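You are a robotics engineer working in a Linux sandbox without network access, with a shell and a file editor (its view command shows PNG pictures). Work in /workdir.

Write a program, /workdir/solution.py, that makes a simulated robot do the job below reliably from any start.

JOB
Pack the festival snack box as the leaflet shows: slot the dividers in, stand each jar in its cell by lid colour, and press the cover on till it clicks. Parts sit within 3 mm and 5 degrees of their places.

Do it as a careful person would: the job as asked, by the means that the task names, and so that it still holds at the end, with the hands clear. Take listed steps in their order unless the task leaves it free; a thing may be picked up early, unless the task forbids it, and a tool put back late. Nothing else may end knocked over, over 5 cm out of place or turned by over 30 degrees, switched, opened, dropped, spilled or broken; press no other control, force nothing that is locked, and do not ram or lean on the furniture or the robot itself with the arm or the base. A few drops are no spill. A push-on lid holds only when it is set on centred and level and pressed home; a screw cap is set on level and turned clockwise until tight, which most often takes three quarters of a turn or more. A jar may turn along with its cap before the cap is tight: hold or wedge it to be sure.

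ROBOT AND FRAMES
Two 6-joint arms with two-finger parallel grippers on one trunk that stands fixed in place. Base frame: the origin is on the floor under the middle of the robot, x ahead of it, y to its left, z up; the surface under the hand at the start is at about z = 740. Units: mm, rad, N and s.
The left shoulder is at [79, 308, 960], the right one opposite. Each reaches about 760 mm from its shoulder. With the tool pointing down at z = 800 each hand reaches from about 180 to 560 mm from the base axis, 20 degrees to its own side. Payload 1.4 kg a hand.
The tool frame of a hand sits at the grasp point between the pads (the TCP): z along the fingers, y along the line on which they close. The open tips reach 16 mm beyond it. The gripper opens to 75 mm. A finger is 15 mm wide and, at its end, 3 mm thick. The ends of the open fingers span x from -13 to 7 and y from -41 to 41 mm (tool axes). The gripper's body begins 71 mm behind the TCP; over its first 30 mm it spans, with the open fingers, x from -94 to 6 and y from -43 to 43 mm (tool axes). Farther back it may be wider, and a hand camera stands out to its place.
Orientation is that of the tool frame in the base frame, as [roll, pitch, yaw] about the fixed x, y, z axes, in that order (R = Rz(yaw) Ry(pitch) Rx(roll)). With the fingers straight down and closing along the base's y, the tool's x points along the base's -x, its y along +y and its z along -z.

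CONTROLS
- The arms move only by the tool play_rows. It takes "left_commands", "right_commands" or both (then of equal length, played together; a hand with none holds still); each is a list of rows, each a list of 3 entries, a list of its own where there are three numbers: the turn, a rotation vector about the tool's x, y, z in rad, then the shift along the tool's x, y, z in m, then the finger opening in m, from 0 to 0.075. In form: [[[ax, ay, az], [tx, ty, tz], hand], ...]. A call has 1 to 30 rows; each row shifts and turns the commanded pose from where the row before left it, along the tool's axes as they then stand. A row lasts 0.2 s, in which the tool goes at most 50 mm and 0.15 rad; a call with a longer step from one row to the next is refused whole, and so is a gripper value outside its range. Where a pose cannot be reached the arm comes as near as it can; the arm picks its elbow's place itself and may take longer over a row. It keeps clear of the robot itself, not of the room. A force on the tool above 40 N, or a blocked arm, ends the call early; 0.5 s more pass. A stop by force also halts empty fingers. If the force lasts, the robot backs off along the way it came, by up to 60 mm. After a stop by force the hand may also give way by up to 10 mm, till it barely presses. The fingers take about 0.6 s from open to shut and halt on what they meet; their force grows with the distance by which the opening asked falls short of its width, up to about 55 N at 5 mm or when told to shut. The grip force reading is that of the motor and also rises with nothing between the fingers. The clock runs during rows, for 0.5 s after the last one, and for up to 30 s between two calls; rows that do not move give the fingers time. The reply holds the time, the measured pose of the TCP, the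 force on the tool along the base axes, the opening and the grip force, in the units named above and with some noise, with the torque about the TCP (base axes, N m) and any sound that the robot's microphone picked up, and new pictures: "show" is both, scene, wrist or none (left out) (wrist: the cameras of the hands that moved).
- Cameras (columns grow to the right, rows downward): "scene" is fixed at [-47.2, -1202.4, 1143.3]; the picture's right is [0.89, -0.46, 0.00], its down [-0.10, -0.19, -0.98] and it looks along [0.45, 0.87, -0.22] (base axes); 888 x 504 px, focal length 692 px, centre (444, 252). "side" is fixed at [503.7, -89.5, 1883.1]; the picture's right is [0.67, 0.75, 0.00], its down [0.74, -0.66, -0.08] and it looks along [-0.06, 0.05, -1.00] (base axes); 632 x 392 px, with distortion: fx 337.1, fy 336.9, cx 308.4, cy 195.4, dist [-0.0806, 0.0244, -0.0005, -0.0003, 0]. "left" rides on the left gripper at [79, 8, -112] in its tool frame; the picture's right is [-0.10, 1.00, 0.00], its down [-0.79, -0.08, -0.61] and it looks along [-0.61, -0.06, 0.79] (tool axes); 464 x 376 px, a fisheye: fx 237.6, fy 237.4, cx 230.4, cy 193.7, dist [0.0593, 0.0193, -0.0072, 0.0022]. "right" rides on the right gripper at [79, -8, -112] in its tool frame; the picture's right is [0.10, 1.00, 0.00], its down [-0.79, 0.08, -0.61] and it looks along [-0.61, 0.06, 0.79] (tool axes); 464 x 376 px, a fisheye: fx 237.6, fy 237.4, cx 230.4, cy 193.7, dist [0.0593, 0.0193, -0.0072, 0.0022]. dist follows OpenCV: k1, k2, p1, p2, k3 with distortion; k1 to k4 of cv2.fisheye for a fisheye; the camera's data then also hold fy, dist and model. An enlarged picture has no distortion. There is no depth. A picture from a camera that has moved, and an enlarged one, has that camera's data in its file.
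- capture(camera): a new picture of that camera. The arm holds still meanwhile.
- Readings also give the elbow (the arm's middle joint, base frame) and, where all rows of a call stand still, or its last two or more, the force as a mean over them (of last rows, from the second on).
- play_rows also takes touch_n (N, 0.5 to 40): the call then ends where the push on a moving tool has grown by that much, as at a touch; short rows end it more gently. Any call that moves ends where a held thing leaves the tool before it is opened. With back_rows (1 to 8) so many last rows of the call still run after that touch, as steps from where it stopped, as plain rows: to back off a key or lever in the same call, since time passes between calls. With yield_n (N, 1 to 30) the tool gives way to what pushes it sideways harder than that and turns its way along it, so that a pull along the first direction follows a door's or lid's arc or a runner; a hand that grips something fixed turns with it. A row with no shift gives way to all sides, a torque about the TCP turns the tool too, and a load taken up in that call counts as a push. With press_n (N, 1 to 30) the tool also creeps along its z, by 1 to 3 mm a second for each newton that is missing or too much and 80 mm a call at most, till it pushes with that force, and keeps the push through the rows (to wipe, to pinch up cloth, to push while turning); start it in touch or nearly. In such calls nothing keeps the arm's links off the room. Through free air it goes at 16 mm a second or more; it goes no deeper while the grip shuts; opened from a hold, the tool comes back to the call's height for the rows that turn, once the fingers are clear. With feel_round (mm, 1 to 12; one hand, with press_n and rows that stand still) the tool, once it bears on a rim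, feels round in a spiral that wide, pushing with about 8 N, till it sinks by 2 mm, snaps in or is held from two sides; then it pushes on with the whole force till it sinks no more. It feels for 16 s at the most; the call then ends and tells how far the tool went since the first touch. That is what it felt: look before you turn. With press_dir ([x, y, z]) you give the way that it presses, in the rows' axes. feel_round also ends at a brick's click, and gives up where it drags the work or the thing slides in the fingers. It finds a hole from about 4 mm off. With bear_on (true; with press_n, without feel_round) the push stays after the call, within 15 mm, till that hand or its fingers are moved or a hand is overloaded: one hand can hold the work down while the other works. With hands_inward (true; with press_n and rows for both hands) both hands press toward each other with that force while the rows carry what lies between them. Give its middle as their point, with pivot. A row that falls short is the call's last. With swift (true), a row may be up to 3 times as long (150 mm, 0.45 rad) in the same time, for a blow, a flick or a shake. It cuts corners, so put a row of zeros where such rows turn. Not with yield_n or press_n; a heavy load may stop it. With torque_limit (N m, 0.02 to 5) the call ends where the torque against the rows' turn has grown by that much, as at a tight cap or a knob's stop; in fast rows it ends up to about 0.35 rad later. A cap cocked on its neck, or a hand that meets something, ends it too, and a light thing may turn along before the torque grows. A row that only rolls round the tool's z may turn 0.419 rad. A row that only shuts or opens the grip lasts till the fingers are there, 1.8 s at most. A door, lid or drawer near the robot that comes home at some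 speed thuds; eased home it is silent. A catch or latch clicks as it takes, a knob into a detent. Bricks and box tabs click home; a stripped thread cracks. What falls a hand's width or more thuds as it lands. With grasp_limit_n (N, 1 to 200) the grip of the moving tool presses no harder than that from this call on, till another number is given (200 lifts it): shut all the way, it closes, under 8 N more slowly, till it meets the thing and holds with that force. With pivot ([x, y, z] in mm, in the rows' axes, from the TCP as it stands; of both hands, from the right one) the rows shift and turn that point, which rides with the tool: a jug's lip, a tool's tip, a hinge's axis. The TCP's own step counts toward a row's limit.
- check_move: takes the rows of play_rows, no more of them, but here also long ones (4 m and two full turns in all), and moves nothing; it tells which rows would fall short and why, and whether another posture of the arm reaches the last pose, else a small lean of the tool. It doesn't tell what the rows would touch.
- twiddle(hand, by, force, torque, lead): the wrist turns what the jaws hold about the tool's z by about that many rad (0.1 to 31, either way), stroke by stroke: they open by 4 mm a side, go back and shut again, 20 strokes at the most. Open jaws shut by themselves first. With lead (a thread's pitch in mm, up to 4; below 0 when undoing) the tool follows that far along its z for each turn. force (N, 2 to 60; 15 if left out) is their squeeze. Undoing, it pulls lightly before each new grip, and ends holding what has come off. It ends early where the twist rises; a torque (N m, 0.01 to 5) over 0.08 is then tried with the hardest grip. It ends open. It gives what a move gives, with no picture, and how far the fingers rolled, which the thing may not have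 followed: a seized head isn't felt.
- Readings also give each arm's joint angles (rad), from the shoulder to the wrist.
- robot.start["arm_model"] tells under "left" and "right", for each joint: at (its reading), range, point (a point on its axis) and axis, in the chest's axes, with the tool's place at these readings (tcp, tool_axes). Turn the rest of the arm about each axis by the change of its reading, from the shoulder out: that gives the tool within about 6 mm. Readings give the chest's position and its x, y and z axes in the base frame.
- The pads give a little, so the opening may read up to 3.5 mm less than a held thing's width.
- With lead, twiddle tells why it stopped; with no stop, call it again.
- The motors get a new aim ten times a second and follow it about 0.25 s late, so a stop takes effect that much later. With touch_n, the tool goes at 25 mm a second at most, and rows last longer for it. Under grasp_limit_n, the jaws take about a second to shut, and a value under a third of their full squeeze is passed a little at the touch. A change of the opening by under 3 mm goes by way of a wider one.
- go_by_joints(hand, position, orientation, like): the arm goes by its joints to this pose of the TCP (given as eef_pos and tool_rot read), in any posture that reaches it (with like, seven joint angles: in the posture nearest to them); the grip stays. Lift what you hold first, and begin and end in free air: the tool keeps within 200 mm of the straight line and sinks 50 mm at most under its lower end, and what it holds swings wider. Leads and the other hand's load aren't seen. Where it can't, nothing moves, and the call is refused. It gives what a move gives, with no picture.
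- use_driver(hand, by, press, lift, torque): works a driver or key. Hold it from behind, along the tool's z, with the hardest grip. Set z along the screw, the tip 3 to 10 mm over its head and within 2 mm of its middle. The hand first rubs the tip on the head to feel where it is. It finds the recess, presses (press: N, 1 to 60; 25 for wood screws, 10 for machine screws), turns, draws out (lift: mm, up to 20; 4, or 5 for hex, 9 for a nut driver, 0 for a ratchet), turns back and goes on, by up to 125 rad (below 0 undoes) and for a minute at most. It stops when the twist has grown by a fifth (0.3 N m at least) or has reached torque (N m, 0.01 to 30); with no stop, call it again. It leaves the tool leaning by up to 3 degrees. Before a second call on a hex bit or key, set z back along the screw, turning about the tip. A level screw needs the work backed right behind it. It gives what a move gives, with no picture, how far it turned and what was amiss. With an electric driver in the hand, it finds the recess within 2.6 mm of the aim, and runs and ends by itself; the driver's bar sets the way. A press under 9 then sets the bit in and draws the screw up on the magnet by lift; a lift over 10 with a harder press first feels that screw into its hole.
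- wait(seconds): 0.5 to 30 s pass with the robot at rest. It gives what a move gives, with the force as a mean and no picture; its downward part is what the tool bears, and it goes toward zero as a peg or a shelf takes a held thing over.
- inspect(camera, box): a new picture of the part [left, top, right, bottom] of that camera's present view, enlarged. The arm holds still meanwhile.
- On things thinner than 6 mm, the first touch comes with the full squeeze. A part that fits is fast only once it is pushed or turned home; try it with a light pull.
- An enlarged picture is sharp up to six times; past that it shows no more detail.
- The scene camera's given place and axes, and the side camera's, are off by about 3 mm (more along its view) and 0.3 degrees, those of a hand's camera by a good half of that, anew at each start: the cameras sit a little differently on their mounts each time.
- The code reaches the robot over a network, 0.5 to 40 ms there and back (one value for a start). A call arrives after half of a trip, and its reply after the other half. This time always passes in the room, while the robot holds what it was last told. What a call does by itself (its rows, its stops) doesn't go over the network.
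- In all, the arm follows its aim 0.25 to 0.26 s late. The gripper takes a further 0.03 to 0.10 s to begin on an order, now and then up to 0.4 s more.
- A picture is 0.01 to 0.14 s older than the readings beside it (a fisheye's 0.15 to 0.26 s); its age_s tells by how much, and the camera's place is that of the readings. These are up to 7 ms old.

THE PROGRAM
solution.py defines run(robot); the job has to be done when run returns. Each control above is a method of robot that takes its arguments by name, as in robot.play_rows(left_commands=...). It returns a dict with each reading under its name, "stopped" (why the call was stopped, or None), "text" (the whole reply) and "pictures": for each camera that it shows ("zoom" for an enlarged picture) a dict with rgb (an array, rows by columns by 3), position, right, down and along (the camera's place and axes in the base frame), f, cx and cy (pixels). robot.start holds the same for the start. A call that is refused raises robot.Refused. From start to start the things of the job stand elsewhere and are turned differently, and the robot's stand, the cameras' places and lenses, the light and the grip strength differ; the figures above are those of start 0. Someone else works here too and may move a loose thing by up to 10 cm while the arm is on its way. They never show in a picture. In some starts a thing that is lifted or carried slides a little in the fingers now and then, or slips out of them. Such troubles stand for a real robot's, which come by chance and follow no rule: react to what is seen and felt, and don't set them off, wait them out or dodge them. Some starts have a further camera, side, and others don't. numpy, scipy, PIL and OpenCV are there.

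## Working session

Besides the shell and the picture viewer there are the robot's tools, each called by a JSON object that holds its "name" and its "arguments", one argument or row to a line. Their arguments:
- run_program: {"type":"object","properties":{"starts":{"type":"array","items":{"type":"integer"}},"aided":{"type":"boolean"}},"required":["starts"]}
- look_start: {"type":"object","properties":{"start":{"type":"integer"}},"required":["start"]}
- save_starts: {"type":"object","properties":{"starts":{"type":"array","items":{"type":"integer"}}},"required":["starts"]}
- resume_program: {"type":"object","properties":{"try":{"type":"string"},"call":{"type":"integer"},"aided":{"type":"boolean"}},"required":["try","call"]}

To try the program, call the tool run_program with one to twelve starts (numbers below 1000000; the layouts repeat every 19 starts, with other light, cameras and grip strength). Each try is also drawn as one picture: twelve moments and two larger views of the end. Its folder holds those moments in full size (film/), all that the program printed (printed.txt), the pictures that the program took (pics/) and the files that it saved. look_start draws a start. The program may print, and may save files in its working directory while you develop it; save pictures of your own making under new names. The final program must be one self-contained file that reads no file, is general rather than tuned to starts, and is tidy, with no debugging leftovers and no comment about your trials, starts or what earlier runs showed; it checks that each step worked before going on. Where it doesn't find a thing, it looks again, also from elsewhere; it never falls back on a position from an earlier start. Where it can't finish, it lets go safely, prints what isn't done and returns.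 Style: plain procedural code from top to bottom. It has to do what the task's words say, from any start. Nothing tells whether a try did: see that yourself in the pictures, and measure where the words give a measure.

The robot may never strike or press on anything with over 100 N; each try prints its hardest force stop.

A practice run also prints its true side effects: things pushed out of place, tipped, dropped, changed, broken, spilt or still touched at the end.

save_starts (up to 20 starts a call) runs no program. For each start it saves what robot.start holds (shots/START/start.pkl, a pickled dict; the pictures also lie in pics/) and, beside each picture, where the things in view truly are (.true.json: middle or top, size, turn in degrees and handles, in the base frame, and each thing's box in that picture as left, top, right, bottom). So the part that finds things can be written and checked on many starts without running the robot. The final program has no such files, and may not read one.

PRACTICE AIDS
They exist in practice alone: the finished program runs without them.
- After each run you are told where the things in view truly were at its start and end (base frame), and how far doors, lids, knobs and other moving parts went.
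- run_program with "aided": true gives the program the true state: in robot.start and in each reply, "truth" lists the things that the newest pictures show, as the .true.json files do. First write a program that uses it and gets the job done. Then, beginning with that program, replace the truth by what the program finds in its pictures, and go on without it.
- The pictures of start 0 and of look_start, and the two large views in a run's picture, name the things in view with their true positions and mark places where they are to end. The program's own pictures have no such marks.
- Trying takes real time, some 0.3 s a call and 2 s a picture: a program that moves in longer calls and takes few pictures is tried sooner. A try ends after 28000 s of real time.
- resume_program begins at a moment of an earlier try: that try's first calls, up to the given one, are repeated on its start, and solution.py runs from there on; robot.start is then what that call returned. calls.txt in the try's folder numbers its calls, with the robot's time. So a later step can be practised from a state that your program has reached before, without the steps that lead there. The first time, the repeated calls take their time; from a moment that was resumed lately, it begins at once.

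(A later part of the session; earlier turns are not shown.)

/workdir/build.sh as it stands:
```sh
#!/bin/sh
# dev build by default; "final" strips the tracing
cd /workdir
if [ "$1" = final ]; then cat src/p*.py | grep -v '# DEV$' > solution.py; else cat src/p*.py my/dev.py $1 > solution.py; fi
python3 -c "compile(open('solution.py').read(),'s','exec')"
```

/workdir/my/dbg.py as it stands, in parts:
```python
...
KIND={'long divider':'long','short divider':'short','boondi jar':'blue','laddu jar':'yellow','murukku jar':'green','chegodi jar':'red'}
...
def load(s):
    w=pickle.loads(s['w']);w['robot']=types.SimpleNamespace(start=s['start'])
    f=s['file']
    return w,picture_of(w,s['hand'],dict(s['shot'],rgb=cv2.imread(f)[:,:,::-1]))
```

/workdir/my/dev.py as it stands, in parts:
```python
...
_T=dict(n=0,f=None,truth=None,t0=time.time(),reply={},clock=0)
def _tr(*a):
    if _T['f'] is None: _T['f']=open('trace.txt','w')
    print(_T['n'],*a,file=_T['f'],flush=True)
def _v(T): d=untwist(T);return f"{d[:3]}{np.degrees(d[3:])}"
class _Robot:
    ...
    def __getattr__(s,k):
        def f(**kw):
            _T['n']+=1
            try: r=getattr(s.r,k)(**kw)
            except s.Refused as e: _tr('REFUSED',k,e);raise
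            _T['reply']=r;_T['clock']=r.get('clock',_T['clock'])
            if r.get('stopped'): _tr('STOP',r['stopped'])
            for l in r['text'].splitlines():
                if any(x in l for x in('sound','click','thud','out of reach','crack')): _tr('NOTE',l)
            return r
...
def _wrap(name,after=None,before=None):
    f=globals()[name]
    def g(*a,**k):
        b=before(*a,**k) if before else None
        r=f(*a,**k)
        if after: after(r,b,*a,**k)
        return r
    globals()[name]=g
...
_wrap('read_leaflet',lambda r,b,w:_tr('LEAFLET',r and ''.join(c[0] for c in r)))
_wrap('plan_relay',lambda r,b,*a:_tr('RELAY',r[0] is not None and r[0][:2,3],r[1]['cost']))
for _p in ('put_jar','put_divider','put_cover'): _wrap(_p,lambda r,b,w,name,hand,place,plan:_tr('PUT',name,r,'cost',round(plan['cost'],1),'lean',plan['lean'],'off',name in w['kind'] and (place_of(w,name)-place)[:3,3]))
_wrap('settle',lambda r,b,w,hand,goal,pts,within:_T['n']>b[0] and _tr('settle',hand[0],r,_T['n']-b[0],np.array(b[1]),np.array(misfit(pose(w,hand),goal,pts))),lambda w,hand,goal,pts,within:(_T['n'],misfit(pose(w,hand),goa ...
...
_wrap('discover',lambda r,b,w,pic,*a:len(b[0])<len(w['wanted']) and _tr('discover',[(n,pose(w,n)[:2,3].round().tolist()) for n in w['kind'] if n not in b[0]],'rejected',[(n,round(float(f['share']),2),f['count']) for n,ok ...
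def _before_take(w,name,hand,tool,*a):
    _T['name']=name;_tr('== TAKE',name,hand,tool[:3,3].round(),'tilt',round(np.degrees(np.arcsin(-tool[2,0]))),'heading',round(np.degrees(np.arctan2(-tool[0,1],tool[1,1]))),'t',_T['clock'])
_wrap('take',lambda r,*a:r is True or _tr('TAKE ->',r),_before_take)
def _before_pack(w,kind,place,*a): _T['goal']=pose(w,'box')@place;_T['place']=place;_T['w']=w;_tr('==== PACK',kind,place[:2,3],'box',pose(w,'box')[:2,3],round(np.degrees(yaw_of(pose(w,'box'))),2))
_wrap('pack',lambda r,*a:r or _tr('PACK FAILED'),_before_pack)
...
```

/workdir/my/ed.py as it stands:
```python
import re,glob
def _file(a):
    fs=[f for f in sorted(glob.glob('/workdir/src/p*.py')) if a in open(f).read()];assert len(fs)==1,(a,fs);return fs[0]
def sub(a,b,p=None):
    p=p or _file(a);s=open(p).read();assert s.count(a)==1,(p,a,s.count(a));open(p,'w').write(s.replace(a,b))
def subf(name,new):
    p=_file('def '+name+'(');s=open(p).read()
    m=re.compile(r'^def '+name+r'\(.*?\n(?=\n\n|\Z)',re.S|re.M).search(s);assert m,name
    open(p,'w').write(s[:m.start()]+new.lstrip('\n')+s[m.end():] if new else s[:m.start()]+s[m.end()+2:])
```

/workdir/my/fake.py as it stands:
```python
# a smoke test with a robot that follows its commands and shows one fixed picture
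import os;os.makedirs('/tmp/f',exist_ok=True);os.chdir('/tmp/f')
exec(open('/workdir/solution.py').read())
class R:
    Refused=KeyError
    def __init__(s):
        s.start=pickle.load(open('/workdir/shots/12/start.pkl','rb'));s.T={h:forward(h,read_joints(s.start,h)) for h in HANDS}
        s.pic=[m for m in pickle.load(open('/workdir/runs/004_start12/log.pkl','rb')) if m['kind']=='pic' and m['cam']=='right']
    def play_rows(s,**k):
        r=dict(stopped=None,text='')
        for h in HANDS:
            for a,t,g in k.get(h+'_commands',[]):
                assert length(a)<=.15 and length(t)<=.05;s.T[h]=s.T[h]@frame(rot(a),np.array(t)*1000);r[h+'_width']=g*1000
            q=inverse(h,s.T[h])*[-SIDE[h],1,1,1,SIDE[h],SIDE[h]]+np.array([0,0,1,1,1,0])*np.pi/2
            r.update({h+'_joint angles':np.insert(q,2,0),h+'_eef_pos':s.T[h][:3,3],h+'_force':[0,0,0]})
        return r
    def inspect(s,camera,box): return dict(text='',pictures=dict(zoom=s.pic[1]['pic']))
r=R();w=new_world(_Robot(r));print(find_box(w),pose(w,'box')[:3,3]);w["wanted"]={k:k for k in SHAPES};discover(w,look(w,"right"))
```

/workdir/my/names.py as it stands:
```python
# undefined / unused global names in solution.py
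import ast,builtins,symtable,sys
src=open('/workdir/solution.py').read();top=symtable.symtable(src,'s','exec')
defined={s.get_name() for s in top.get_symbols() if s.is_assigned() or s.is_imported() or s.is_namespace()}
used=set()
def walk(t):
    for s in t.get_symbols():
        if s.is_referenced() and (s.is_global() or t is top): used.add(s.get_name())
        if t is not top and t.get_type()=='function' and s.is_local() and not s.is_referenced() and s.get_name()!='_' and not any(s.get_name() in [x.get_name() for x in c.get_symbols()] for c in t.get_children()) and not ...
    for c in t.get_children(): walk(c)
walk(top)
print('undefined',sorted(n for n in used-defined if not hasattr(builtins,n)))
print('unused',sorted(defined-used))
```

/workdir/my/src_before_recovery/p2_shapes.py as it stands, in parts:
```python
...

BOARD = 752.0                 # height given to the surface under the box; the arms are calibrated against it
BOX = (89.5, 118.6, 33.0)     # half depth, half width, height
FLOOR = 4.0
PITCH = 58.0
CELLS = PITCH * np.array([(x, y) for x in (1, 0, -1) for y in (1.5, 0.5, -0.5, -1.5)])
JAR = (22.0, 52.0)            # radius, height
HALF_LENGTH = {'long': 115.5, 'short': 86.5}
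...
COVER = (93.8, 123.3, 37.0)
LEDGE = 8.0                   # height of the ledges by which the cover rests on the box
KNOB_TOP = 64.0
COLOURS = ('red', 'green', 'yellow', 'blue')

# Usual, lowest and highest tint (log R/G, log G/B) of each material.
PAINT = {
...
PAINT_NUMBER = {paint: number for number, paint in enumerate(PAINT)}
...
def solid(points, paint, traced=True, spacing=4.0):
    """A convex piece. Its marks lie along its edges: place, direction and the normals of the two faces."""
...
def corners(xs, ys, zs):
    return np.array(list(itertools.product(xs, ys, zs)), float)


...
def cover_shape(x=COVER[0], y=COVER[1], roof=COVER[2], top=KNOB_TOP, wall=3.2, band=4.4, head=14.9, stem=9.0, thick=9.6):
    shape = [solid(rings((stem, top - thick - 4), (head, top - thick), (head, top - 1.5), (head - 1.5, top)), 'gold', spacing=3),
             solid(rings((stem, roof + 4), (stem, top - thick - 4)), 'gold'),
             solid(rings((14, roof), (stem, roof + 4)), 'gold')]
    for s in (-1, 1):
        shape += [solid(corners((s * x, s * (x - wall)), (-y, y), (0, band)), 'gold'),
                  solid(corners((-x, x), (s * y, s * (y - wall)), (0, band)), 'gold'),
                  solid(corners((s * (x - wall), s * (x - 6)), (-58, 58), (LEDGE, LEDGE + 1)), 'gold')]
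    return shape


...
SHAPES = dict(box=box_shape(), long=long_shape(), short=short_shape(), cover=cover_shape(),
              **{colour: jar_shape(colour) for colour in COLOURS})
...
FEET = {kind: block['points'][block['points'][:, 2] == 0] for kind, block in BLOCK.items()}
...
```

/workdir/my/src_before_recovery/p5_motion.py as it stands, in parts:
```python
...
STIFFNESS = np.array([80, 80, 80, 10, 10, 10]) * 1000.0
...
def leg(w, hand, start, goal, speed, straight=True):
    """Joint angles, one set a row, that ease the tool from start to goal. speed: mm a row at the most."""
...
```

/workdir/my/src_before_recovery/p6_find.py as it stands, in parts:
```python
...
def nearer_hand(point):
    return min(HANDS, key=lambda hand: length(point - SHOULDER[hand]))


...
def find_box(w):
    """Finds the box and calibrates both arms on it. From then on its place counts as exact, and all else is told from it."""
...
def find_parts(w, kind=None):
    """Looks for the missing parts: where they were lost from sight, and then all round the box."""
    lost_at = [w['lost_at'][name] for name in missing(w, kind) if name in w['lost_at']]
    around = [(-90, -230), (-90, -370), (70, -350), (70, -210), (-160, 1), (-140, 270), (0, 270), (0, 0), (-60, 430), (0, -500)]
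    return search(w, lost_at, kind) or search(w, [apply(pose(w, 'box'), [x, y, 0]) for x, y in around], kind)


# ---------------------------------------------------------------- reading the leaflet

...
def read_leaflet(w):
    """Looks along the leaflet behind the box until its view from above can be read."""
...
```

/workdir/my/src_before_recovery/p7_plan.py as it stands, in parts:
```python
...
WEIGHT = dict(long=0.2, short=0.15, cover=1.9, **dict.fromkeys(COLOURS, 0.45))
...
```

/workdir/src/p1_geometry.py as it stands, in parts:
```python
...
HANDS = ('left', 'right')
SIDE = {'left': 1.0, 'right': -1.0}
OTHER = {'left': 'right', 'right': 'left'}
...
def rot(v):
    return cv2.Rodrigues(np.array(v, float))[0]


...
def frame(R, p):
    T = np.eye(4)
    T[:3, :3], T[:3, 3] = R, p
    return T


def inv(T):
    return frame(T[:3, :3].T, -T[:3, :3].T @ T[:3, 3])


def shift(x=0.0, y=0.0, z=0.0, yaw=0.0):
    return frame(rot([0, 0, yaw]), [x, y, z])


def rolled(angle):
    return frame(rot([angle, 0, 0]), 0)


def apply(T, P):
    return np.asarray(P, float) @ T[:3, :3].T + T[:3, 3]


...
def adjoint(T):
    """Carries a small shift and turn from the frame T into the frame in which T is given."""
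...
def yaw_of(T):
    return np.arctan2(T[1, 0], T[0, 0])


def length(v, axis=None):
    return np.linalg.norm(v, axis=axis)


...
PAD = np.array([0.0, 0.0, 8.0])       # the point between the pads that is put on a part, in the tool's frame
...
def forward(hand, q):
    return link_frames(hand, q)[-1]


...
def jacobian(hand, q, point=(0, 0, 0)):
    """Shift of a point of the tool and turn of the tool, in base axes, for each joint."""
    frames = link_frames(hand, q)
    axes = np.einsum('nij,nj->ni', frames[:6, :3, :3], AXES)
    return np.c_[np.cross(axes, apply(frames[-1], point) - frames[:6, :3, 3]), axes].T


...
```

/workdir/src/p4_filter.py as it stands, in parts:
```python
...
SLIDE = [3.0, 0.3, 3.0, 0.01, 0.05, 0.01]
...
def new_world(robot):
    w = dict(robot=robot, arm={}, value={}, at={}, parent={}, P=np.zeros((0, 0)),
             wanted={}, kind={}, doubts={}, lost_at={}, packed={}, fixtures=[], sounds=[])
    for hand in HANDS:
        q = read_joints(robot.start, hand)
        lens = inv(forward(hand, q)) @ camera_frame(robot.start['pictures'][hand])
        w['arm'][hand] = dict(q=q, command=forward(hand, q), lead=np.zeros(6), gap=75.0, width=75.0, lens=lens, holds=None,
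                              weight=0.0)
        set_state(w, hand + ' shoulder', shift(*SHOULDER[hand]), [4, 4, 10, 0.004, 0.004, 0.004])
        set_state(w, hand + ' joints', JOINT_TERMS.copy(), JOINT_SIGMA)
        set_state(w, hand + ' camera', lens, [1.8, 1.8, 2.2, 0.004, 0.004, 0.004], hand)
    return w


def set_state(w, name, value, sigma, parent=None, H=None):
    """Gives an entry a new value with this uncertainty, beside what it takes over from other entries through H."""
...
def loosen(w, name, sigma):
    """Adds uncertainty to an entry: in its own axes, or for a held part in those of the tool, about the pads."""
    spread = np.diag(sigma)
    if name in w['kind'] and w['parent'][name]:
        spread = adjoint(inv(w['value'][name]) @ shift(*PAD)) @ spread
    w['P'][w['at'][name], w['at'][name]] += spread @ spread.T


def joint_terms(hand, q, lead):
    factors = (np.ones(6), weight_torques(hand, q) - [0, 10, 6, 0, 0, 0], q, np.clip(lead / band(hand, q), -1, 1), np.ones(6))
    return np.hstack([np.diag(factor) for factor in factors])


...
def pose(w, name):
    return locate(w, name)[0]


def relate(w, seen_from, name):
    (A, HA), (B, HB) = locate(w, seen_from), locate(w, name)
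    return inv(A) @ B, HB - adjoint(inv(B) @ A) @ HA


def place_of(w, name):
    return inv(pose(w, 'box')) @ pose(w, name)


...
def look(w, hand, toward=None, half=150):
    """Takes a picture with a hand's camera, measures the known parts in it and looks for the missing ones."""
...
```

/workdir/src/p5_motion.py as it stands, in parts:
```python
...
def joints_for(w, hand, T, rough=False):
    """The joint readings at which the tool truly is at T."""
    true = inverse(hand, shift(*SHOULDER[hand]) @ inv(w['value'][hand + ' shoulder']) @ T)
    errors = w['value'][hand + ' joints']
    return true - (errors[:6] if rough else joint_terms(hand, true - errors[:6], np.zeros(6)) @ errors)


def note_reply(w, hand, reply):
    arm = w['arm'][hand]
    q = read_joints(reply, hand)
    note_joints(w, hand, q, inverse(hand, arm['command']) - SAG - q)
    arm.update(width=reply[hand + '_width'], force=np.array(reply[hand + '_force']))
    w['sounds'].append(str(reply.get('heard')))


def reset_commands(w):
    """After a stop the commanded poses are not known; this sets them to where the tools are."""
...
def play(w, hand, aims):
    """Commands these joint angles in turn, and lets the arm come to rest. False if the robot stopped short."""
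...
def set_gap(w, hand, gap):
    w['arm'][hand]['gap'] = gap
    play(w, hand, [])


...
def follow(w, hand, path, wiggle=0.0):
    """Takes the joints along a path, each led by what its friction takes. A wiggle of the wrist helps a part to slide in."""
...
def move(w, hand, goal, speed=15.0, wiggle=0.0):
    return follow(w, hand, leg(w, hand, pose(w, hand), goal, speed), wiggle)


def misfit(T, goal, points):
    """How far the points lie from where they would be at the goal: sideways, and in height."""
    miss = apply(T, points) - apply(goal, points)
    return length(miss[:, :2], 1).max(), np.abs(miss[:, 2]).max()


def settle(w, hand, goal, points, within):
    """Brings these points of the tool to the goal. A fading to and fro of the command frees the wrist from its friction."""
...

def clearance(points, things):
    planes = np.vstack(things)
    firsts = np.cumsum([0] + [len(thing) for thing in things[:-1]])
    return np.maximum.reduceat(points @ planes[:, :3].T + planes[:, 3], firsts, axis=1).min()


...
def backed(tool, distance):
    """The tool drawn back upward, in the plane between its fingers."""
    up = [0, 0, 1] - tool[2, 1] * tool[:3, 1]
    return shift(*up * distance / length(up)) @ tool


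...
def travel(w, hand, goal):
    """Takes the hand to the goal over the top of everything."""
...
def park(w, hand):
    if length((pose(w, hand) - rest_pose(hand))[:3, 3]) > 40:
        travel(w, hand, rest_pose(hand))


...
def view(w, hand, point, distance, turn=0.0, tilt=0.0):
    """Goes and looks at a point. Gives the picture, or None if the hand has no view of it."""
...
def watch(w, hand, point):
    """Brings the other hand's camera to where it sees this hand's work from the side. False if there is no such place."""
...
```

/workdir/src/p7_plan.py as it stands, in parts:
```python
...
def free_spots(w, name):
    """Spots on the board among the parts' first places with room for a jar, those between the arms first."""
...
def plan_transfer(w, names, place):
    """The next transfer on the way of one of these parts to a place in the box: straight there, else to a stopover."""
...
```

```bash
cd /workdir; cat runs/022_start6/trace.txt | cut -c1-420
```

```text
712 gap 55 54.7 0.1 moved [ 4.1 -1.2  2.1]
715 gap 0 28.3 60.2 moved [ 0.3  0.4 -0.1]
716 8 {'stopped': None, 'clock': 1646.5, 'left_eef_pos': [569.8, 50.1, 848.0], 'left_tool_rot': [-3.052, 0.513, 2.978], 'left_force': [-3.3, 0.2, 9.1], 'left_mean force': [-3.11, 0.65, 6.08], 'left_still pressing with': 8, 'left_wrist_torque': [0.18, 0.15, 0.15], 'left_width': 28.3, 'left_grasp_force': 60.1}
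719 11 {'stopped': None, 'clock': 1650.1, 'left_eef_pos': [570.1, 49.9, 847.5], 'left_tool_rot': [-3.053, 0.515, 2.979], 'left_force': [-3.6, 2.0, 11.7], 'left_mean force': [-3.8, 0.73, 11.05], 'left_still pressing with': 11, 'left_wrist_torque': [0.16, 0.17, -0.01], 'left_width': 28.3, 'left_grasp_force': 60.2}
722 14 {'stopped': None, 'clock': 1653.7, 'left_eef_pos': [569.3, 50.0, 846.2], 'left_tool_rot': [-3.053, 0.513, 2.978], 'left_force': [-5.1, 1.2, 14.5], 'left_mean force': [-4.9, 1.37, 14.42], 'left_still pressing with': 14, 'left_wrist_torque': [0.13, 0.14, -0.02], 'left_width': 28.3, 'left_grasp_force': 59.5, 'heard': 'snap'}
725 17 {'stopped': None, 'clock': 1657.3, 'left_eef_pos': [569.6, 50.0, 845.8], 'left_tool_rot': [-3.052, 0.517, 2.978], 'left_force': [-6.9, 2.6, 17.7], 'left_mean force': [-5.51, 1.79, 16.88], 'left_still pressing with': 17, 'left_wrist_torque': [0.13, 0.19, 0.0], 'left_width': 28.3, 'left_grasp_force': 60.2}
728 20 {'stopped': None, 'clock': 1660.9, 'left_eef_pos': [570.3, 50.0, 845.3], 'left_tool_rot': [-3.051, 0.522, 2.977], 'left_force': [-8.3, 3.4, 20.0], 'left_mean force': [-7.49, 2.41, 19.28], 'left_still pressing with': 20, 'left_wrist_torque': [0.18, 0.22, -0.01], 'left_width': 28.3, 'left_grasp_force': 60.0}
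731 23 {'stopped': None, 'clock': 1664.5, 'left_eef_pos': [570.5, 49.8, 844.6], 'left_tool_rot': [-3.051, 0.523, 2.977], 'left_force': [-11.2, 3.6, 23.9], 'left_mean force': [-9.26, 3.35, 22.3], 'left_still pressing with': 23, 'left_wrist_torque': [0.14, 0.25, 0.01], 'left_width': 28.3, 'left_grasp_force': 60.2}
734 26 {'stopped': None, 'clock': 1668.1, 'left_eef_pos': [571.1, 49.7, 843.9], 'left_tool_rot': [-3.051, 0.525, 2.978], 'left_force': [-12.7, 6.1, 26.3], 'left_mean force': [-11.43, 4.78, 24.72], 'left_still pressing with': 26, 'left_wrist_torque': [0.13, 0.3, 0.01], 'left_width': 28.3, 'left_grasp_force': 60.4}
737 30 {'stopped': None, 'clock': 1671.7, 'left_eef_pos': [571.0, 49.7, 841.6], 'left_tool_rot': [-3.053, 0.525, 2.977], 'left_force': [-16.7, 6.3, 29.4], 'left_mean force': [-14.58, 5.68, 28.45], 'left_still pressing with': 30, 'left_wrist_torque': [0.17, 0.27, 0.13], 'left_width': 28.3, 'left_grasp_force': 59.9}
740 30 {'stopped': None, 'clock': 1675.3, 'left_eef_pos': [570.7, 50.0, 847.4], 'left_tool_rot': [-3.05, 0.527, 2.978], 'left_force': [-7.8, 2.7, 3.9], 'left_mean force': [-10.83, 3.66, 13.65], 'left_wrist_torque': [-0.07, -0.05, 0.04], 'left_width': 28.3, 'left_grasp_force': 60.1}
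743 30 {'stopped': None, 'clock': 1676.5, 'left_eef_pos': [570.7, 50.0, 847.4], 'left_tool_rot': [-3.05, 0.527, 2.978], 'left_force': [-7.6, 2.8, 4.5], 'left_mean force': [-8.1, 2.65, 4.1], 'left_wrist_torque': [0.02, 0.0, 0.01], 'left_width': 28.3, 'left_grasp_force': 60.2}
745 clock: 1678.0
left_eef_pos: [570.3, 49.4, 848.6]
left_tool_rot: [-3.049, 0.527, 2.976]
left_force: [-2.0, -0.4, 1.1]
left_wrist_torque: [-0.03, -0.08, -0.02]
left_width: 28.3
left_grasp_force: 59.3
left_joint angles: [0.454, 0.944, 0.0, 1.016, 0.651, 1.625, 0.248]
left_elbow: [270.1, 198.0, 1115.0]

746 gap 55 55.2 0.1 moved [-0.1  0.   0.1]
749 move l 8 [579.  58. 902.] err [-0.5  0.  -0.9] [-0.  0. -0.] F [-4.  1. -1.] w 55.2
749 END real 57 cpu 1
```

```bash
cd /workdir; grep -c -i "snap" runs/017_start6/calls.txt; head -c 600 runs/017_start6/calls.txt; cat > src/p8_steps.py <<'EOF'


# ---------------------------------------------------------------- taking and putting

def attach(w, name, hand):
    """From now on the part rides with the tool; the pads have centred it and set it straight between them."""
    arm, kind = w['arm'][hand], w['kind'][name]
    T, H = relate(w, hand, name)
    held = np.where(arm['grip']['closing'], apply(arm['grip']['tool'], PAD), apply(inv(T), PAD))
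    swing = Rotation.align_vectors([0, 1, 0], T[:3, :3] @ (T[1, :3] * arm['grip']['closing']))[0]
    R = swing.as_matrix() @ T[:3, :3]
    T = frame(R, apply(T, held) * [1, 0, 1] - R @ held)
    A = adjoint(inv(T) @ shift(*PAD))
    turn = 0.012 if kind in HALF_LENGTH else 0.02
    sigma = np.hypot([0.7, 0.3, 0.7, turn, turn, turn], swing.magnitude() * np.array([5, 0, 6, 0, 0.15, 0]))
    set_state(w, name, T, sigma, hand, A @ np.diag([1, 0, 1, 0, 1, 0]) @ np.linalg.inv(A) @ H)
    arm.update(holds=name, weight=WEIGHT[kind])


def take(w, plan):
    """Picks a part up. False if things are not where the grasp was planned for, or the part is not in the fingers."""
    name, hand, grasp = plan['name'], plan['hand'], plan['take']
    arm, known = w['arm'][hand], {other: pose(w, other) for other in w['kind']}
    on_part, pads = inv(known[name]) @ grasp['tool'], PAD + corners((-20, 20), (0,), (0,))
    park(w, OTHER[hand])
    arm.update(gap=75.0, grip=plan['grip'])
    travel(w, hand, backed(grasp['tool'], 55))
    if name not in look(w, hand)['seen'] or any(has_moved(w, other, T) for other, T in known.items()):
        return False
    arm['gap'] = grasp['gap']
    move(w, hand, pose(w, name) @ on_part)
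    settle(w, hand, pose(w, name) @ on_part, pads, 2.0)
    if name not in look(w, hand)['missed'] and not has_moved(w, name, known[name]):
        settle(w, hand, pose(w, name) @ on_part, pads, 2.0)
        if grasp['on_board']:
            push(w, hand, [3, 6, 8])
        set_gap(w, hand, 0.0)
        if max(arm['grip']['width'] - 5, 0.9) < arm['width'] < arm['grip']['width'] + 3:
            attach(w, name, hand)
            return True
        set_gap(w, hand, grasp['gap'])
    move(w, hand, backed(pose(w, hand), 55))
    return False


def has_moved(w, name, T):
    return name not in w['kind'] or length((pose(w, name) - T)[:3, 3]) > 12


def let_go(w, hand, place, sigma):
    """Opens the fingers and rises; the part is then expected at this place. sigma is along the part, across it and up."""
    arm = w['arm'][hand]
    set_resting(w, arm['holds'], pose(w, 'box') @ place, sigma)
    arm.update(holds=None, weight=0.0)
    set_gap(w, hand, arm['grip']['gap'])
    move(w, hand, backed(pose(w, hand), 55))


def turned_for(w, hand, place, tool):
    """The place for the held part, turned by the part's symmetry so that the tool gets the planned heading."""
    name = w['arm'][hand]['holds']
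    turn = yaw_of(inv(pose(w, 'box') @ place) @ tool @ w['value'][name])
    return place @ shift(yaw=turn if w['kind'][name] in COLOURS else np.pi * np.round(turn / np.pi))


def tool_for(w, hand, place, height=0.0):
    return shift(z=height) @ pose(w, 'box') @ place @ inv(w['value'][w['arm'][hand]['holds']])


def look_with_both(w, hand, name, watched):
    """Whether the hand's own camera or that of the watching hand finds the part."""
    seen = look(w, hand)['seen']
    if watched and name in w['kind']:
        seen |= look(w, OTHER[hand], pose(w, name)[:3, 3], 85)['seen']
    return name in seen and name in w['kind']


def line_up(w, hand, place, height, within, watched=False):
    """Holds the part at this height above its place, until the pictures show it there."""
    name = w['arm'][hand]['holds']
    feet = FEET[w['kind'][name]]
    for _ in range(4):
        look_with_both(w, hand, name, watched)
        sideways, up = misfit(place_of(w, name), shift(z=height) @ place, feet)
        if sideways < within + 0.4 and up < 4:
            return True
        settle(w, hand, tool_for(w, hand, place, height), apply(w['value'][name], feet), within)
    return False


def push(w, hand, forces):
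    """Bears lightly down through the pads, a row for each force. Each joint is led by its share."""
    q = w['arm'][hand]['q']
    return play(w, hand, [q - force * jacobian(hand, q, PAD)[2] / STIFFNESS for force in forces])


def ease_in(w, hand, goal):
    """Lowers the held part lightly onto its opening; a fading wiggle then finds the way in."""
    path = leg(w, hand, pose(w, hand), goal, 5)
    follow(w, hand, path + path[-1:] * 16, np.r_[np.zeros(len(path)), np.linspace(5, 1.5, 16)])


def off_by(w, name, place):
    """How far a part is beside or above its place: a jar by the ends of its axis, other parts by their worst corner."""
    T = inv(place) @ place_of(w, name)
    points = corners((0,), (0,), (0, JAR[1])) if w['kind'][name] in COLOURS else FEET[w['kind'][name]]
    miss = apply(T @ shift(yaw=np.pi * np.round(yaw_of(T) / np.pi)), points) - points
    return max(length(miss[:, :2], 1).max(), miss[:, 2].max()) if T[2, 2] > 0.99 else np.inf


def is_in_place(w, hand, name, place, within, watched=False):
    """Whether the pictures show the part in its place. In doubt the hand also looks from other sides."""
    seen = look_with_both(w, hand, name, watched)
    for turn in (0.6, -0.6):
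        if name in w['kind'] and not (seen and off_by(w, name, place) < within):
            pic = view(w, hand, apply(pose(w, name), [0, 0, 30]), 220, turn)
            seen = seen or pic and name in pic['seen']
    return seen and name in w['kind'] and off_by(w, name, place) < within


def set_down(w, hand, place, within):
    name = w['arm'][hand]['holds']
    travel(w, hand, tool_for(w, hand, place, 45))
    line_up(w, hand, place, 45, 4.0)
    move(w, hand, tool_for(w, hand, place, 3.5), 8)
    line_up(w, hand, place, 3.5, within)
    let_go(w, hand, shift(*(place_of(w, name) - place)[:2, 3]) @ place, [2, 2, 0, 0, 0, 0.02])


def put_jar(w, plan, place):
    set_down(w, plan['hand'], place, 0.9)
    return is_in_place(w, plan['hand'], plan['name'], place, 2.0)


def put_divider(w, plan, place):
    """Slots a divider in. Where the hand can only hold it leaning, it is let go halfway in and slides home."""
    name, hand = plan['name'], plan['hand']
    lean = np.copysign(plan['put']['lean'], (plan['put']['tool'] @ w['value'][name])[2, 1])
    held = place @ rolled(lean)
    travel(w, hand, tool_for(w, hand, held, 44))
    watched = watch(w, hand, apply(pose(w, 'box') @ place, [0, 0, 30]))
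    for _ in range(6):
        loosen(w, name, 0.6 * np.array(SLIDE))
        line_up(w, hand, held, 42, 1.2, watched)
        ease_in(w, hand, tool_for(w, hand, held, 18))
        if misfit(place_of(w, name), held, FEET[w['kind'][name]])[1] < 24:
            break
        move(w, hand, tool_for(w, hand, held, 42), 8)
    else:
        return False
    if not lean:
        move(w, hand, tool_for(w, hand, place, -2), 5, wiggle=1.5)
        push(w, hand, [2, 4, 6, 6, 3, 0])
    let_go(w, hand, place, [0.4, 0.3, 3 if lean else 1, 0.01, 0.01, 0.002])
    return is_in_place(w, hand, name, place, 2.0, watched)


def press(w, hand, force, **options):
    down = -forward(hand, w['arm'][hand]['q'])[2, :3]
    rows = {hand + '_commands': [[[0, 0, 0], [0, 0, 0], 0.0]] * 15}
    note_reply(w, hand, w['robot'].play_rows(**rows, press_n=force, press_dir=down.tolist(), **options))


def press_home(w, hand):
    """Presses on the held cover, harder and harder until it clicks, and eases off again."""
    for force in (10, 17, 22, 27):
        if force < 20 or 'snap' not in w['heard']:
            press(w, hand, force, bear_on=True)
    press(w, hand, 2)
    reset_commands(w)
    return 'snap' in w['heard']


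def put_cover(w, plan, place):
    """Hooks the cover over one corner of the box, draws it against the walls, lays it level and presses it home."""
    name, hand = plan['name'], plan['hand']
    corner = np.array([-1, -SIDE[hand], 0])
    slope = corner * 3.0 / COVER
    tipped = shift(z=BOX[2]) @ frame(rot([-slope[1], slope[0], 0]), 0) @ shift(yaw=yaw_of(place))
    travel(w, hand, tool_for(w, hand, tipped, 40))
    watched = watch(w, hand, apply(pose(w, 'box'), [0, 0, 40]))
    loosen(w, name, [2, 0, 2, 0.02, 0.03, 0.02])
    line_up(w, hand, tipped, 40, 3.0, watched)
    for _ in range(5):
        line_up(w, hand, shift(*2 * corner) @ tipped, 12, 1.2, watched)
        w['heard'] = ''
        move(w, hand, tool_for(w, hand, shift(*2 * corner) @ tipped, -2), 3)
        move(w, hand, tool_for(w, hand, shift(*-5 * corner) @ tipped, -4), 1.5, wiggle=2.0)
        ease_in(w, hand, tool_for(w, hand, shift(*-2 * corner) @ place, -5))
        look_with_both(w, hand, name, watched)
        if (off_by(w, name, place) < 7.5 or 'snap' in w['heard']) and press_home(w, hand):
            let_go(w, hand, place, [0.7, 0.7, 1.5, 0.01, 0.01, 0.005])
            return is_in_place(w, hand, name, place, 3.0, watched)
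        move(w, hand, tool_for(w, hand, tipped, 12), 8)
        loosen(w, name, [2, 0, 2, 0.02, 0.03, 0.02])
    return False


def transfer(w, plan):
    """Takes a part and puts it where the plan says. True once it is in its last place."""
    name, hand = plan['name'], plan['hand']
    kind, source = w['kind'][name], place_of(w, name)
    if not take(w, plan):
        if name in w['kind']:
            loosen(w, name, own_sigma(source, [2, 2, 0, 0, 0, 0.01]))
        return False
    place = turned_for(w, hand, plan['put']['place'], plan['put']['tool'])
    if not plan['put']['last']:
        set_down(w, hand, place, 2.5)
        return False
    done = (put_jar if kind in COLOURS else put_cover if kind == 'cover' else put_divider)(w, plan, place)
    if w['arm'][hand]['holds']:
        set_down(w, hand, source, 1.0)
    return done


# ---------------------------------------------------------------- the job

def pack(w, step):
    """Brings a part to its place in the box, and tries again until the pictures show it there."""
    for _ in range(12):
        find_parts(w, step['kind'])
        loose = [name for name, kind in w['kind'].items() if kind == step['kind'] and name not in w['packed']]
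        on_box = [name for name in loose if np.all(np.abs(place_of(w, name)[:2, 3]) < BOX[:2])]
        plan = plan_transfer(w, on_box or loose, step['place'])
        if plan is None:
            return False
        try:
            if transfer(w, plan):
                w['packed'][plan['name']] = step
                return True
        except Slipped:
            continue
    return False


def undone(w, steps):
    return [step for step in steps if not any(step is done for done in w['packed'].values())]


def check_jars(w):
    """Measures the packed jars afresh. One that has been nudged out of place no longer counts as packed."""
    jars = [name for name, step in w['packed'].items() if step['kind'] in COLOURS]
    for name in jars:
        loosen(w, name, [2, 2, 0, 0, 0, 0])
    seen = set()
    for turn, y in itertools.product((0, 0.6, -0.6), (-PITCH, PITCH)):
        if not turn or any(name not in seen or off_by(w, name, w['packed'][name]['place']) > 2.5 for name in jars):
            point = apply(pose(w, 'box'), [0, y, JAR[1]])
            pic = view(w, nearer_hand(point), point, 230, turn)
            seen |= pic['seen'] if pic else set()
    for name in jars:
        if name not in seen or off_by(w, name, w['packed'][name]['place']) > 2.5:
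            del w['packed'][name]


def steps_of(colours):
    """The leaflet's steps in their order, each with its place in the box."""
    steps = [(f'{which} long divider', 'long', shift(x, 0, FLOOR, np.pi / 2))
             for which, x in (('far', PITCH / 2), ('near', -PITCH / 2))]
    steps += [(f'{which} short divider', 'short', shift(0, y, FLOOR))
              for which, y in (('right', -PITCH), ('middle', 0), ('left', PITCH))]
    steps += [(f'{colour} jar in cell {number + 1}', colour, shift(*CELLS[number], FLOOR))
              for number, colour in enumerate(colours)]
    steps += [('cover', 'cover', shift(z=COVER_SEAT))]
    return [dict(words=words, kind=kind, place=place) for words, kind, place in steps]


def pack_box(w):
    """Does the job as far as it can, and gives what is not done."""
    if not find_box(w):
        return ['everything, as the box was not found']
    colours = read_leaflet(w)
    if colours is None:
        return ['everything, as the leaflet could not be read']
    steps = steps_of(colours)
    w['wanted'].update({f"{step['kind']} {number}": step['kind'] for number, step in enumerate(steps)})
    find_parts(w)
    note_fixtures(w)
    for _ in range(3):
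        if not all(pack(w, step) for step in undone(w, steps[:-1])):
            break
        check_jars(w)
        if not undone(w, steps[:-1]):
            pack(w, steps[-1])
            break
    return [step['words'] for step in undone(w, steps)]


def run(robot):
    w = new_world(robot)
    not_done = pack_box(w)
    for hand in HANDS:
        park(w, hand)
    print('Not done: ' + '; '.join(not_done) + '.' if not_done else 'The box is packed and its cover has clicked.')
EOF
python3 - <<'EOF'
exec(open('/workdir/my/ed.py').read())
sub("LEDGE = 8.0                   # height of the ledges by which the cover rests on the box\n","COVER_SEAT = 27.0             # height of the cover's lower edge on the closed box\n")
sub("(LEDGE, LEDGE + 1)","(8, 9)")
sub("BOARD = 752.0 ","TABLE = 740.0\nBOARD = 752.0 ")
sub("COLOURS = ('red', 'green', 'yellow', 'blue')\n","COLOURS = ('red', 'green', 'yellow', 'blue')\nWEIGHT = dict(long=0.2, short=0.15, cover=1.9, **dict.fromkeys(COLOURS, 0.45))\n")
sub("fixtures=[], sounds=[])","fixtures=[np.array([[0, 0, 1, -TABLE]])], heard='')")
sub("    w['sounds'].append(str(reply.get('heard')))\n","    w['heard'] += str(reply.get('heard', ''))\n")
sub('''def joint_terms(''','''def own_sigma(T, sigma):
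    """An uncertainty along a part, across it and up, turned into the part's own axes."""
    R = (shift(yaw=-yaw_of(T)) @ T)[:3, :3]
    return np.sqrt(np.square(sigma) @ block_diag(R, R) ** 2)


def set_resting(w, name, T, sigma):
    set_state(w, name, T, own_sigma(T, sigma))


def joint_terms(''')
sub('''# ---------------------------------------------------------------- reading the leaflet''','''def note_fixtures(w):
    """Notes the cleats round the box, the racks in which the dividers stand, and the area that the kit takes up."""
    blocks = [('box', piece) for piece in SHAPES['box'] if piece['paint'] == PAINT_NUMBER['hand']]
    blocks += [(name, solid(corners((-6, 6), (-7.5, 7.5), (0, 6)) + [share * HALF_LENGTH[kind], 0, 0], 'board', False))
               for name, kind in w['kind'].items() if kind in HALF_LENGTH for share in (-0.4, 0.4)]
    w['fixtures'] += [piece['planes'] @ inv(pose(w, name)) for name, piece in blocks]
    w['area'] = ConvexHull(np.vstack([apply(pose(w, name), FEET[kind])[:, :2] for name, kind in w['kind'].items()])).equations


# ---------------------------------------------------------------- reading the leaflet''')
EOF
for f in src/p*.py; do echo "$f: $(head -c 3 $f | od -c | head -1) ... $(tail -c 4 $f | od -c | head -1)"; done; ./build.sh final; python3 my/names.py
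```

```text
0
1 3.8 s play_rows
2 6.6 s play_rows
3 6.6 s inspect
4 10.2 s play_rows
5 10.2 s inspect
6 14.7 s play_rows
7 14.7 s inspect
8 21.1 s play_rows
9 21.1 s inspect
10 27.8 s play_rows
11 28.7 s play_rows
12 34.5 s play_rows
13 34.5 s inspect
14 39.0 s play_rows
15 39.0 s inspect
16 45.8 s play_rows
17 45.8 s inspect
18 51.6 s play_rows
19 51.7 s inspect
20 58.3 s play_rows
21 64.5 s play_rows
22 64.5 s inspect
23 70.7 s play_rows
24 75.2 s play_rows
25 75.2 s inspect
26 81.7 s play_rows
27 81.7 s inspect
28 87.8 s play_rows
29 87.8 s inspect
30 94.1 s play_rows
31 94.2 s inspect
32 103.1 s play_rosrc/p1_geometry.py: 0000000   "   "   " ... 0000000   )  \n  \n  \n
src/p2_shapes.py: 0000000   #       - ... 0000000   )  \n  \n  \n
src/p3_vision.py: 0000000   #       - ... 0000000   )  \n  \n  \n
src/p4_filter.py: 0000000   #       - ... 0000000   c  \n  \n  \n
src/p5_motion.py: 0000000   #       - ... 0000000   e  \n  \n  \n
src/p6_find.py: 0000000   #       - ... 0000000   e  \n  \n  \n
src/p7_plan.py: 0000000   #       - ... 0000000   e  \n  \n  \n
src/p8_steps.py: 0000000  \n  \n   # ... 0000000   .   '   )  \n
unused local weight_torques centres
unused local weight_torques weights
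unused local rings turn
unused local box_shape deep
unused local box_shape side
unused local box_shape cut
unused local box_shape at
unused local long_shape bevel
unused local long_shape a
unused local long_shape b
unused local short_shape top
unused local short_shape cut
unused local edge_scores pic
unused local edge_scores line
unused local edge_scores along
unused local best_match padded
unused local scene_of without
unused local scene_of to_camera
unused local settle bias
unused local obstacles without
unused local by_notches depth
unused local overlaps kind
unused local missing kind
unused local divider_grips on_top
unused local divider_grips across
unused local best_transfer puts
unused local plan_transfer place
unused local plan_transfer puts_at
unused local push q
unused local undone w
undefined []
unused ['jar_shape', 'run']
```

```bash
cd /workdir; sed -i '1,2d' src/p8_steps.py; python3 - <<'EOF'
exec(open('/workdir/my/ed.py').read())
p='/workdir/my/dev.py'
s=open(p).read()
L=s.splitlines(True)
L=[l for l in L if not l.startswith("_wrap('plan_relay'") and not l.startswith("for _p in ('put_jar'")]
open(p,'w').write(''.join(L))
sub("            if r.get('stopped'): _tr('STOP',r['stopped'])\n","            if r.get('stopped'): _tr('STOP',r['stopped'])\n            if r.get('heard'): _tr('HEARD',r['heard'])\n",p)
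sub("if any(x in l for x in('sound','click','thud','out of reach','crack'))","if 'out of reach' in l",p)
sub('''def _before_take(w,name,hand,tool,*a):
    _T['name']=name;_tr('== TAKE',name,hand,tool[:3,3].round(),''','''def _after_transfer(r,b,w,plan):
    n=plan['name'];_tr('PUT',n,r,'off',n in w['kind'] and (round(off_by(w,n,plan['put']['place']),1),(place_of(w,n)-plan['put']['place'])[:3,3]))
    _T['fails']=_T.get('fails',0)+(not r and plan['put']['last'])
    if _T['fails']>_T.get('most',7): raise SystemExit('dev abort')
_wrap('transfer',_after_transfer)
_wrap('press',lambda r,b,w,hand,force,**k:_tr('press',force,'d',(pose(w,hand)-b)[:3,3],'F',w['arm'][hand]['force']),lambda w,hand,*a,**k:pose(w,hand))
_wrap('plan_transfer',lambda r,b,w,names,place:(r is None or time.time()-b>4) and _tr('PLAN',names,r and r['cost'],round(time.time()-b,1)),lambda *a:time.time())
_wrap('check_jars',lambda r,b,w:_tr('CHECK',{n:(round(float(off_by(w,n,s['place'])),1) if n in w['kind'] else None,) +(() if n in w['packed'] else ('OUT',)) for n,s in b.items()}),lambda w:dict(w['packed']))
def _before_take(w,plan):
    name,hand,tool=plan['name'],plan['hand'],plan['take']['tool']
    _T['name']=name;_tr('== TAKE',name,hand,tool[:3,3].round(),'cost',round(plan['cost'],1),'lean',plan['take']['lean'],plan['put']['lean'],*([] if plan['put']['last'] else ['STOPOVER',_v(plan['put']['place'])]),''',p)
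sub("def _before_pack(w,kind,place,*a): ","def _before_pack(w,step): kind,place=step['kind'],step['place'];",p)
EOF
cat > my/plantest.py <<'EOF'
exec(open('/workdir/my/dbg.py').read())
COL='blue yellow green red green red red green red green yellow blue'.split()
def true_world(s):
    start=pickle.load(open(f'shots/{s}/start.pkl','rb'))
    w=new_world(types.SimpleNamespace(start=start));tr={}
    for f in glob.glob(f'shots/{s}/**/*.true.json',recursive=True):
        J=json.load(open(f));J=J if isinstance(J,list) else J['things']
        for t in J:
            if t['name'] in KIND: tr[tuple(t['centre'])]=t
    X0=min(k[0] for k,t in tr.items() if t['name']=='long divider')+175;Y0=[k[1] for k,t in tr.items() if t['name']=='long divider'][0]
    for n,k,T in [('box','box',shift(X0,Y0,BOARD)),('cover 1','cover',shift(X0+13,Y0+290,BOARD))]+[(f"{KIND[t['name']]} {i}",KIND[t['name']],shift(c[0],c[1],BOARD,np.pi/2)) for i,(c,t) in enumerate(tr.items())]:
        set_state(w,n,T,[0]*6);w['kind'][n]=k
    note_fixtures(w)
    return w
def descr(w,h,T):
    return f"h{np.degrees(np.arctan2(-T[0,1],T[1,1])):.0f}/t{np.degrees(np.arcsin(-T[2,0])):.0f}/l{np.degrees(np.arcsin(T[2,1])):.0f}/e{np.degrees(joints_for(w,h,T)[2]):.0f}"
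def sim(w,names,place,long=False):
    out=''
    for _ in range(5):
        p=plan_transfer(w,names,place)
        if p is None: return out+'-NONE',None
        out+=f" {p['hand'][0]}{p['cost']:.1f}"+(f"[{descr(w,p['hand'],p['take']['tool'])} {descr(w,p['hand'],p['put']['tool'])} x{apply(p['grip']['tool'],PAD)[0]:.0f} to{p['put']['place'][:3,3].round()}]" if long else '')
        w['value'][p['name']]=pose(w,'box')@p['put']['place']
        if p['put']['last']: return out,p['name']
    return out+'-LOOP',None
if __name__=='__main__':
  for s in map(int,sys.argv[1:]):
    w=true_world(s);t0=time.time();out=[]
    for st in steps_of(COL):
        names=[n for n in w['kind'] if w['kind'][n]==st['kind'] and n not in w['packed']]
        if not names: continue
        o,n=sim(w,names,st['place']);out.append(st['kind'][:2]+o)
        if n: w['packed'][n]=st
    print(s,pose(w,'box')[:2,3],round(time.time()-t0),'|'.join(out))
EOF
(python3 my/plantest.py 0 1 2 3 4 5 6 7 8 9 > /tmp/a.txt &  python3 my/plantest.py 10 11 12 13 14 15 16 17 18 > /tmp/b.txt; wait); cat /tmp/a.txt /tmp/b.txt
```

```text
0 [567.   0.] 10 lo l10.4|lo l2.6|sh l3.8|sh l2.3|sh l1.6|bl r5.5|ye r2.9|gr r2.5|re r2.1|gr r2.7|re l1.7|re r1.2|gr r1.1|re r2.0|gr r1.2|ye r0.7|co l1.6
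1 [567. 150.] 9 lo l6.7|lo l0.7|sh l1.0|sh l0.7|sh l0.6|bl l3.5|ye l2.4|gr l2.4|re l3.6|gr l0.6|re l4.2|re r3.2|gr r2.2|re-NONE|gr r3.6|ye r2.0|co l0.7
2 [567.   0.] 8 lo l10.4|lo l2.6|sh l3.8|sh l2.3|sh l1.6|bl r5.5|ye r3.3|gr r2.2|re r2.1|gr r3.1|re r2.0|re r1.2|gr r1.1|re r2.3|gr r1.2|ye r0.7|co l1.6
3 [467.   0.] 10 lo r1.0|lo r0.4|sh l1.3|sh l0.6|sh l0.3|bl r2.1|ye r1.1|gr r0.7|re r0.5|gr r1.1|re r0.4|re r0.2|gr r0.1|re r0.6|gr r0.2|ye r0.0|co l0.4
4 [467.  50.] 11 lo l0.6|lo l0.4|sh l0.7|sh l0.3|sh l0.2|bl r3.2|ye r1.8|gr l0.8|re r0.9|gr l1.1|re l0.3|re r0.4|gr r0.2|re r1.1|gr r0.5|ye r0.2|co l0.2
5 [567. 150.] 10 lo l6.7|lo l0.7|sh l1.0|sh l0.7|sh l0.6|bl l3.5|ye l2.2|gr l2.4|re l3.6|gr l1.3|re l4.1|re r3.4|gr r2.1|re-NONE|gr r3.6|ye r7.8|co l0.7
6 [567.  50.] 11 lo l8.5|lo l1.8|sh l2.4|sh l1.6|sh l1.1|bl-NONE|ye l4.0|gr r3.0|re r2.4|gr l2.1|re l1.2|re r1.6|gr r1.2|re r2.7|gr r1.8|ye r2.6|bl r0.6|co l1.2
7 [517. 200.] 9 lo l0.7|lo l0.5|sh l0.3|sh l0.1|sh l0.2|bl l1.7|ye l0.8|gr l0.8|re l0.9|gr l0.1|re l1.9|re l2.4|gr r2.2|re-NONE|gr l3.4|ye l1.2|co l0.4
8 [467.  50.] 9 lo l0.6|lo l0.4|sh l0.7|sh l0.3|sh l0.2|bl r3.2|ye r1.6|gr l0.8|re r0.9|gr l1.1|re l0.3|re r0.4|gr r0.2|re r1.1|gr r0.5|ye r0.2|co l0.2
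9 [467.  50.] 8 lo l0.6|lo l0.4|sh l0.7|sh l0.3|sh l0.2|bl r3.2|ye r1.7|gr l0.7|re r0.9|gr l1.1|re l0.3|re r0.4|gr r0.2|re r1.3|gr r0.5|ye r0.2|co l0.2
10 [467. 150.] 13 lo l0.5|lo l0.5|sh l0.1|sh l0.1|sh l0.1|bl l1.8|ye l1.3|gr l0.3|re l0.5|gr l0.2|re l1.3|re r1.6|gr r0.9|re l3.4|gr r1.9|ye r1.6|co l0.0
11 [517.  50.] 11 lo l2.2|lo l0.5|sh l1.4|sh l0.7|sh l0.4|bl r4.5|ye l2.9|gr r1.8|re r1.4|gr l1.6|re l0.5|re r1.2|gr r0.8|re r1.8|gr r1.0|ye r0.5|co l0.7
12 [517.  50.] 8 lo l2.2|lo l0.5|sh l1.4|sh l0.7|sh l0.4|bl r5.1|ye r2.9|gr r1.8|re r1.4|gr l1.6|re l0.5|re r1.1|gr r0.8|re r1.9|gr r1.0|ye r0.5|co l0.7
13 [467.  50.] 13 lo l0.6|lo l0.4|sh l0.7|sh l0.3|sh l0.2|bl r3.2|ye r1.6|gr r1.1|re r0.9|gr l1.1|re l0.3|re r0.4|gr r0.2|re r1.4|gr r0.5|ye r0.2|co l0.2
14 [467.  50.] 12 lo l0.6|lo l0.4|sh l0.7|sh l0.3|sh l0.2|bl r3.2|ye r1.6|gr l0.8|re r0.9|gr l1.1|re l0.3|re r0.4|gr r0.2|re r1.1|gr r0.5|ye r0.2|co l0.2
15 [567.  50.] 9 lo l8.5|lo l1.8|sh l2.4|sh l1.6|sh l1.1|bl-NONE|ye l3.8|gr r3.0|re r2.4|gr l2.2|re l1.2|re r2.0|gr r1.2|re r2.7|gr r1.8|ye r1.1|bl r0.6|co l1.2
16 [567. 100.] 8 lo l7.4|lo l1.1|sh l1.6|sh l1.0|sh l0.7|bl-NONE|ye l3.8|gr l3.3|re r2.9|gr l1.3|re l0.7|re r2.3|gr r1.6|re r4.2|gr r2.4|ye r3.1|bl r1.0|co l1.0
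17 [517.  50.] 7 lo l2.2|lo l0.5|sh l1.4|sh l0.7|sh l0.4|bl l4.3|ye l2.7|gr r1.8|re r1.4|gr l1.7|re l0.5|re r1.2|gr r0.8|re r1.6|gr r1.0|ye r0.5|co l0.7
18 [517. 150.] 7 lo l0.8|lo l0.5|sh l0.4|sh l0.3|sh l0.2|bl l2.3|ye l1.1|gr l0.8|re l1.2|gr l0.5|re l2.6|re r2.1|gr r1.5|re r5.0|gr r2.5|ye r1.3|co l0.2
```

```bash
cd /workdir; cat > my/t.py <<'EOF'
__name__='x'
exec(open('/workdir/my/plantest.py').read())
w=true_world(16);n=[n for n in w['kind'] if w['kind'][n]=='blue'][0]
print(pose(w,n)[:3,3],[T[:2,3] for T in free_spots(w,n)])
print(w['area'])
for n in w['kind']: print(n,place_of(w,n)[:2,3],end=';')
EOF
python3 my/t.py
```

```text
[ 512. -225.  752.] []
[[   1.      0.04 -694.65]
 [   0.      1.   -513.3 ]
 [  -1.      0.01  374.32]
 [  -0.4     0.91 -272.51]
 [   0.2    -0.98 -437.73]
 [   0.13   -0.99 -400.63]
 [   0.98   -0.2  -731.25]
 [   0.9    -0.43 -727.48]
 [   0.56   -0.83 -624.09]
 [   0.83   -0.56 -718.72]
 [  -0.98   -0.2   298.51]
 [  -0.83   -0.56  121.02]
 [  -0.2    -0.98 -268.76]
 [  -0.56   -0.83  -78.18]]
box [0. 0.];cover 1 [ 13. 290.];long 0 [-175.    0.];long 1 [-137.    0.];short 2 [-185.  280.];short 3 [-150.  280.];short 4 [-115.  280.];blue 5 [ -55. -325.];yellow 6 [  90. -165.];green 7 [-145. -250.];red 8 [ 115. -309.];green 9 [ -55. -175.];red 10 [-175. -430.];red 11 [  35. -250.];green 12 [ -62. -388.];red 13 [-145. -175.];green 14 [  73. -397.];yellow 15 [-130. -347.];
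```

```bash
cd /workdir; python3 - <<'EOF'
exec(open('/workdir/my/ed.py').read())
sub("TABLE = 740.0\n","")
sub("fixtures=[np.array([[0, 0, 1, -TABLE]])]","fixtures=[]")
sub("def clearance(points, things):\n","def clearance(points, things):\n    if not things:\n        return np.inf\n")
EOF
(python3 my/plantest.py 1 5 6  > /tmp/a.txt &  python3 my/plantest.py 7 15 16 > /tmp/b.txt; wait); cat /tmp/a.txt /tmp/b.txt; ./build.sh; python3 my/fake.py
```

```text
1 [567. 150.] 16 lo l6.7|lo l0.7|sh l1.0|sh l0.7|sh l0.6|bl l3.5|ye l2.4|gr l2.4|re l3.6|gr l0.6|re l4.2|re r3.2|gr r2.2|re r3.1 l0.0|gr r3.6|ye r2.0|co l0.7
5 [567. 150.] 15 lo l6.7|lo l0.7|sh l1.0|sh l0.7|sh l0.6|bl l3.5|ye l2.2|gr l2.4|re l3.6|gr l1.3|re l4.1|re r3.4|gr r2.1|re r1.0 l0.0|gr r3.6|ye r7.8|co l0.7
6 [567.  50.] 12 lo l8.5|lo l1.8|sh l2.4|sh l1.6|sh l1.1|bl r1.8 l1.8|ye r4.3|gr r3.0|re r2.4|gr l2.1|re l1.2|re r1.6|gr r1.2|re r2.7|gr r1.8|ye r1.1|co l1.2
7 [517. 200.] 21 lo l0.7|lo l0.5|sh l0.3|sh l0.1|sh l0.2|bl l1.7|ye l0.8|gr l0.8|re l0.9|gr l0.1|re l1.9|re l2.4|gr r2.2|re r1.6 l0.0|gr l3.4|ye l1.2|co l0.4
15 [567.  50.] 12 lo l8.5|lo l1.8|sh l2.4|sh l1.6|sh l1.1|bl r2.0 l1.8|ye l4.3|gr r3.0|re r2.4|gr l2.2|re l1.2|re r2.0|gr r1.2|re r2.7|gr r1.8|ye r1.1|co l1.2
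16 [567. 100.] 12 lo l7.4|lo l1.1|sh l1.6|sh l1.0|sh l0.7|bl r1.5 l1.5|ye l4.1|gr l3.3|re r2.9|gr l1.3|re l0.7|re r2.3|gr r1.6|re r4.2|gr r2.4|ye r3.1|co l1.0
True [518.9  47.8 752. ]
```

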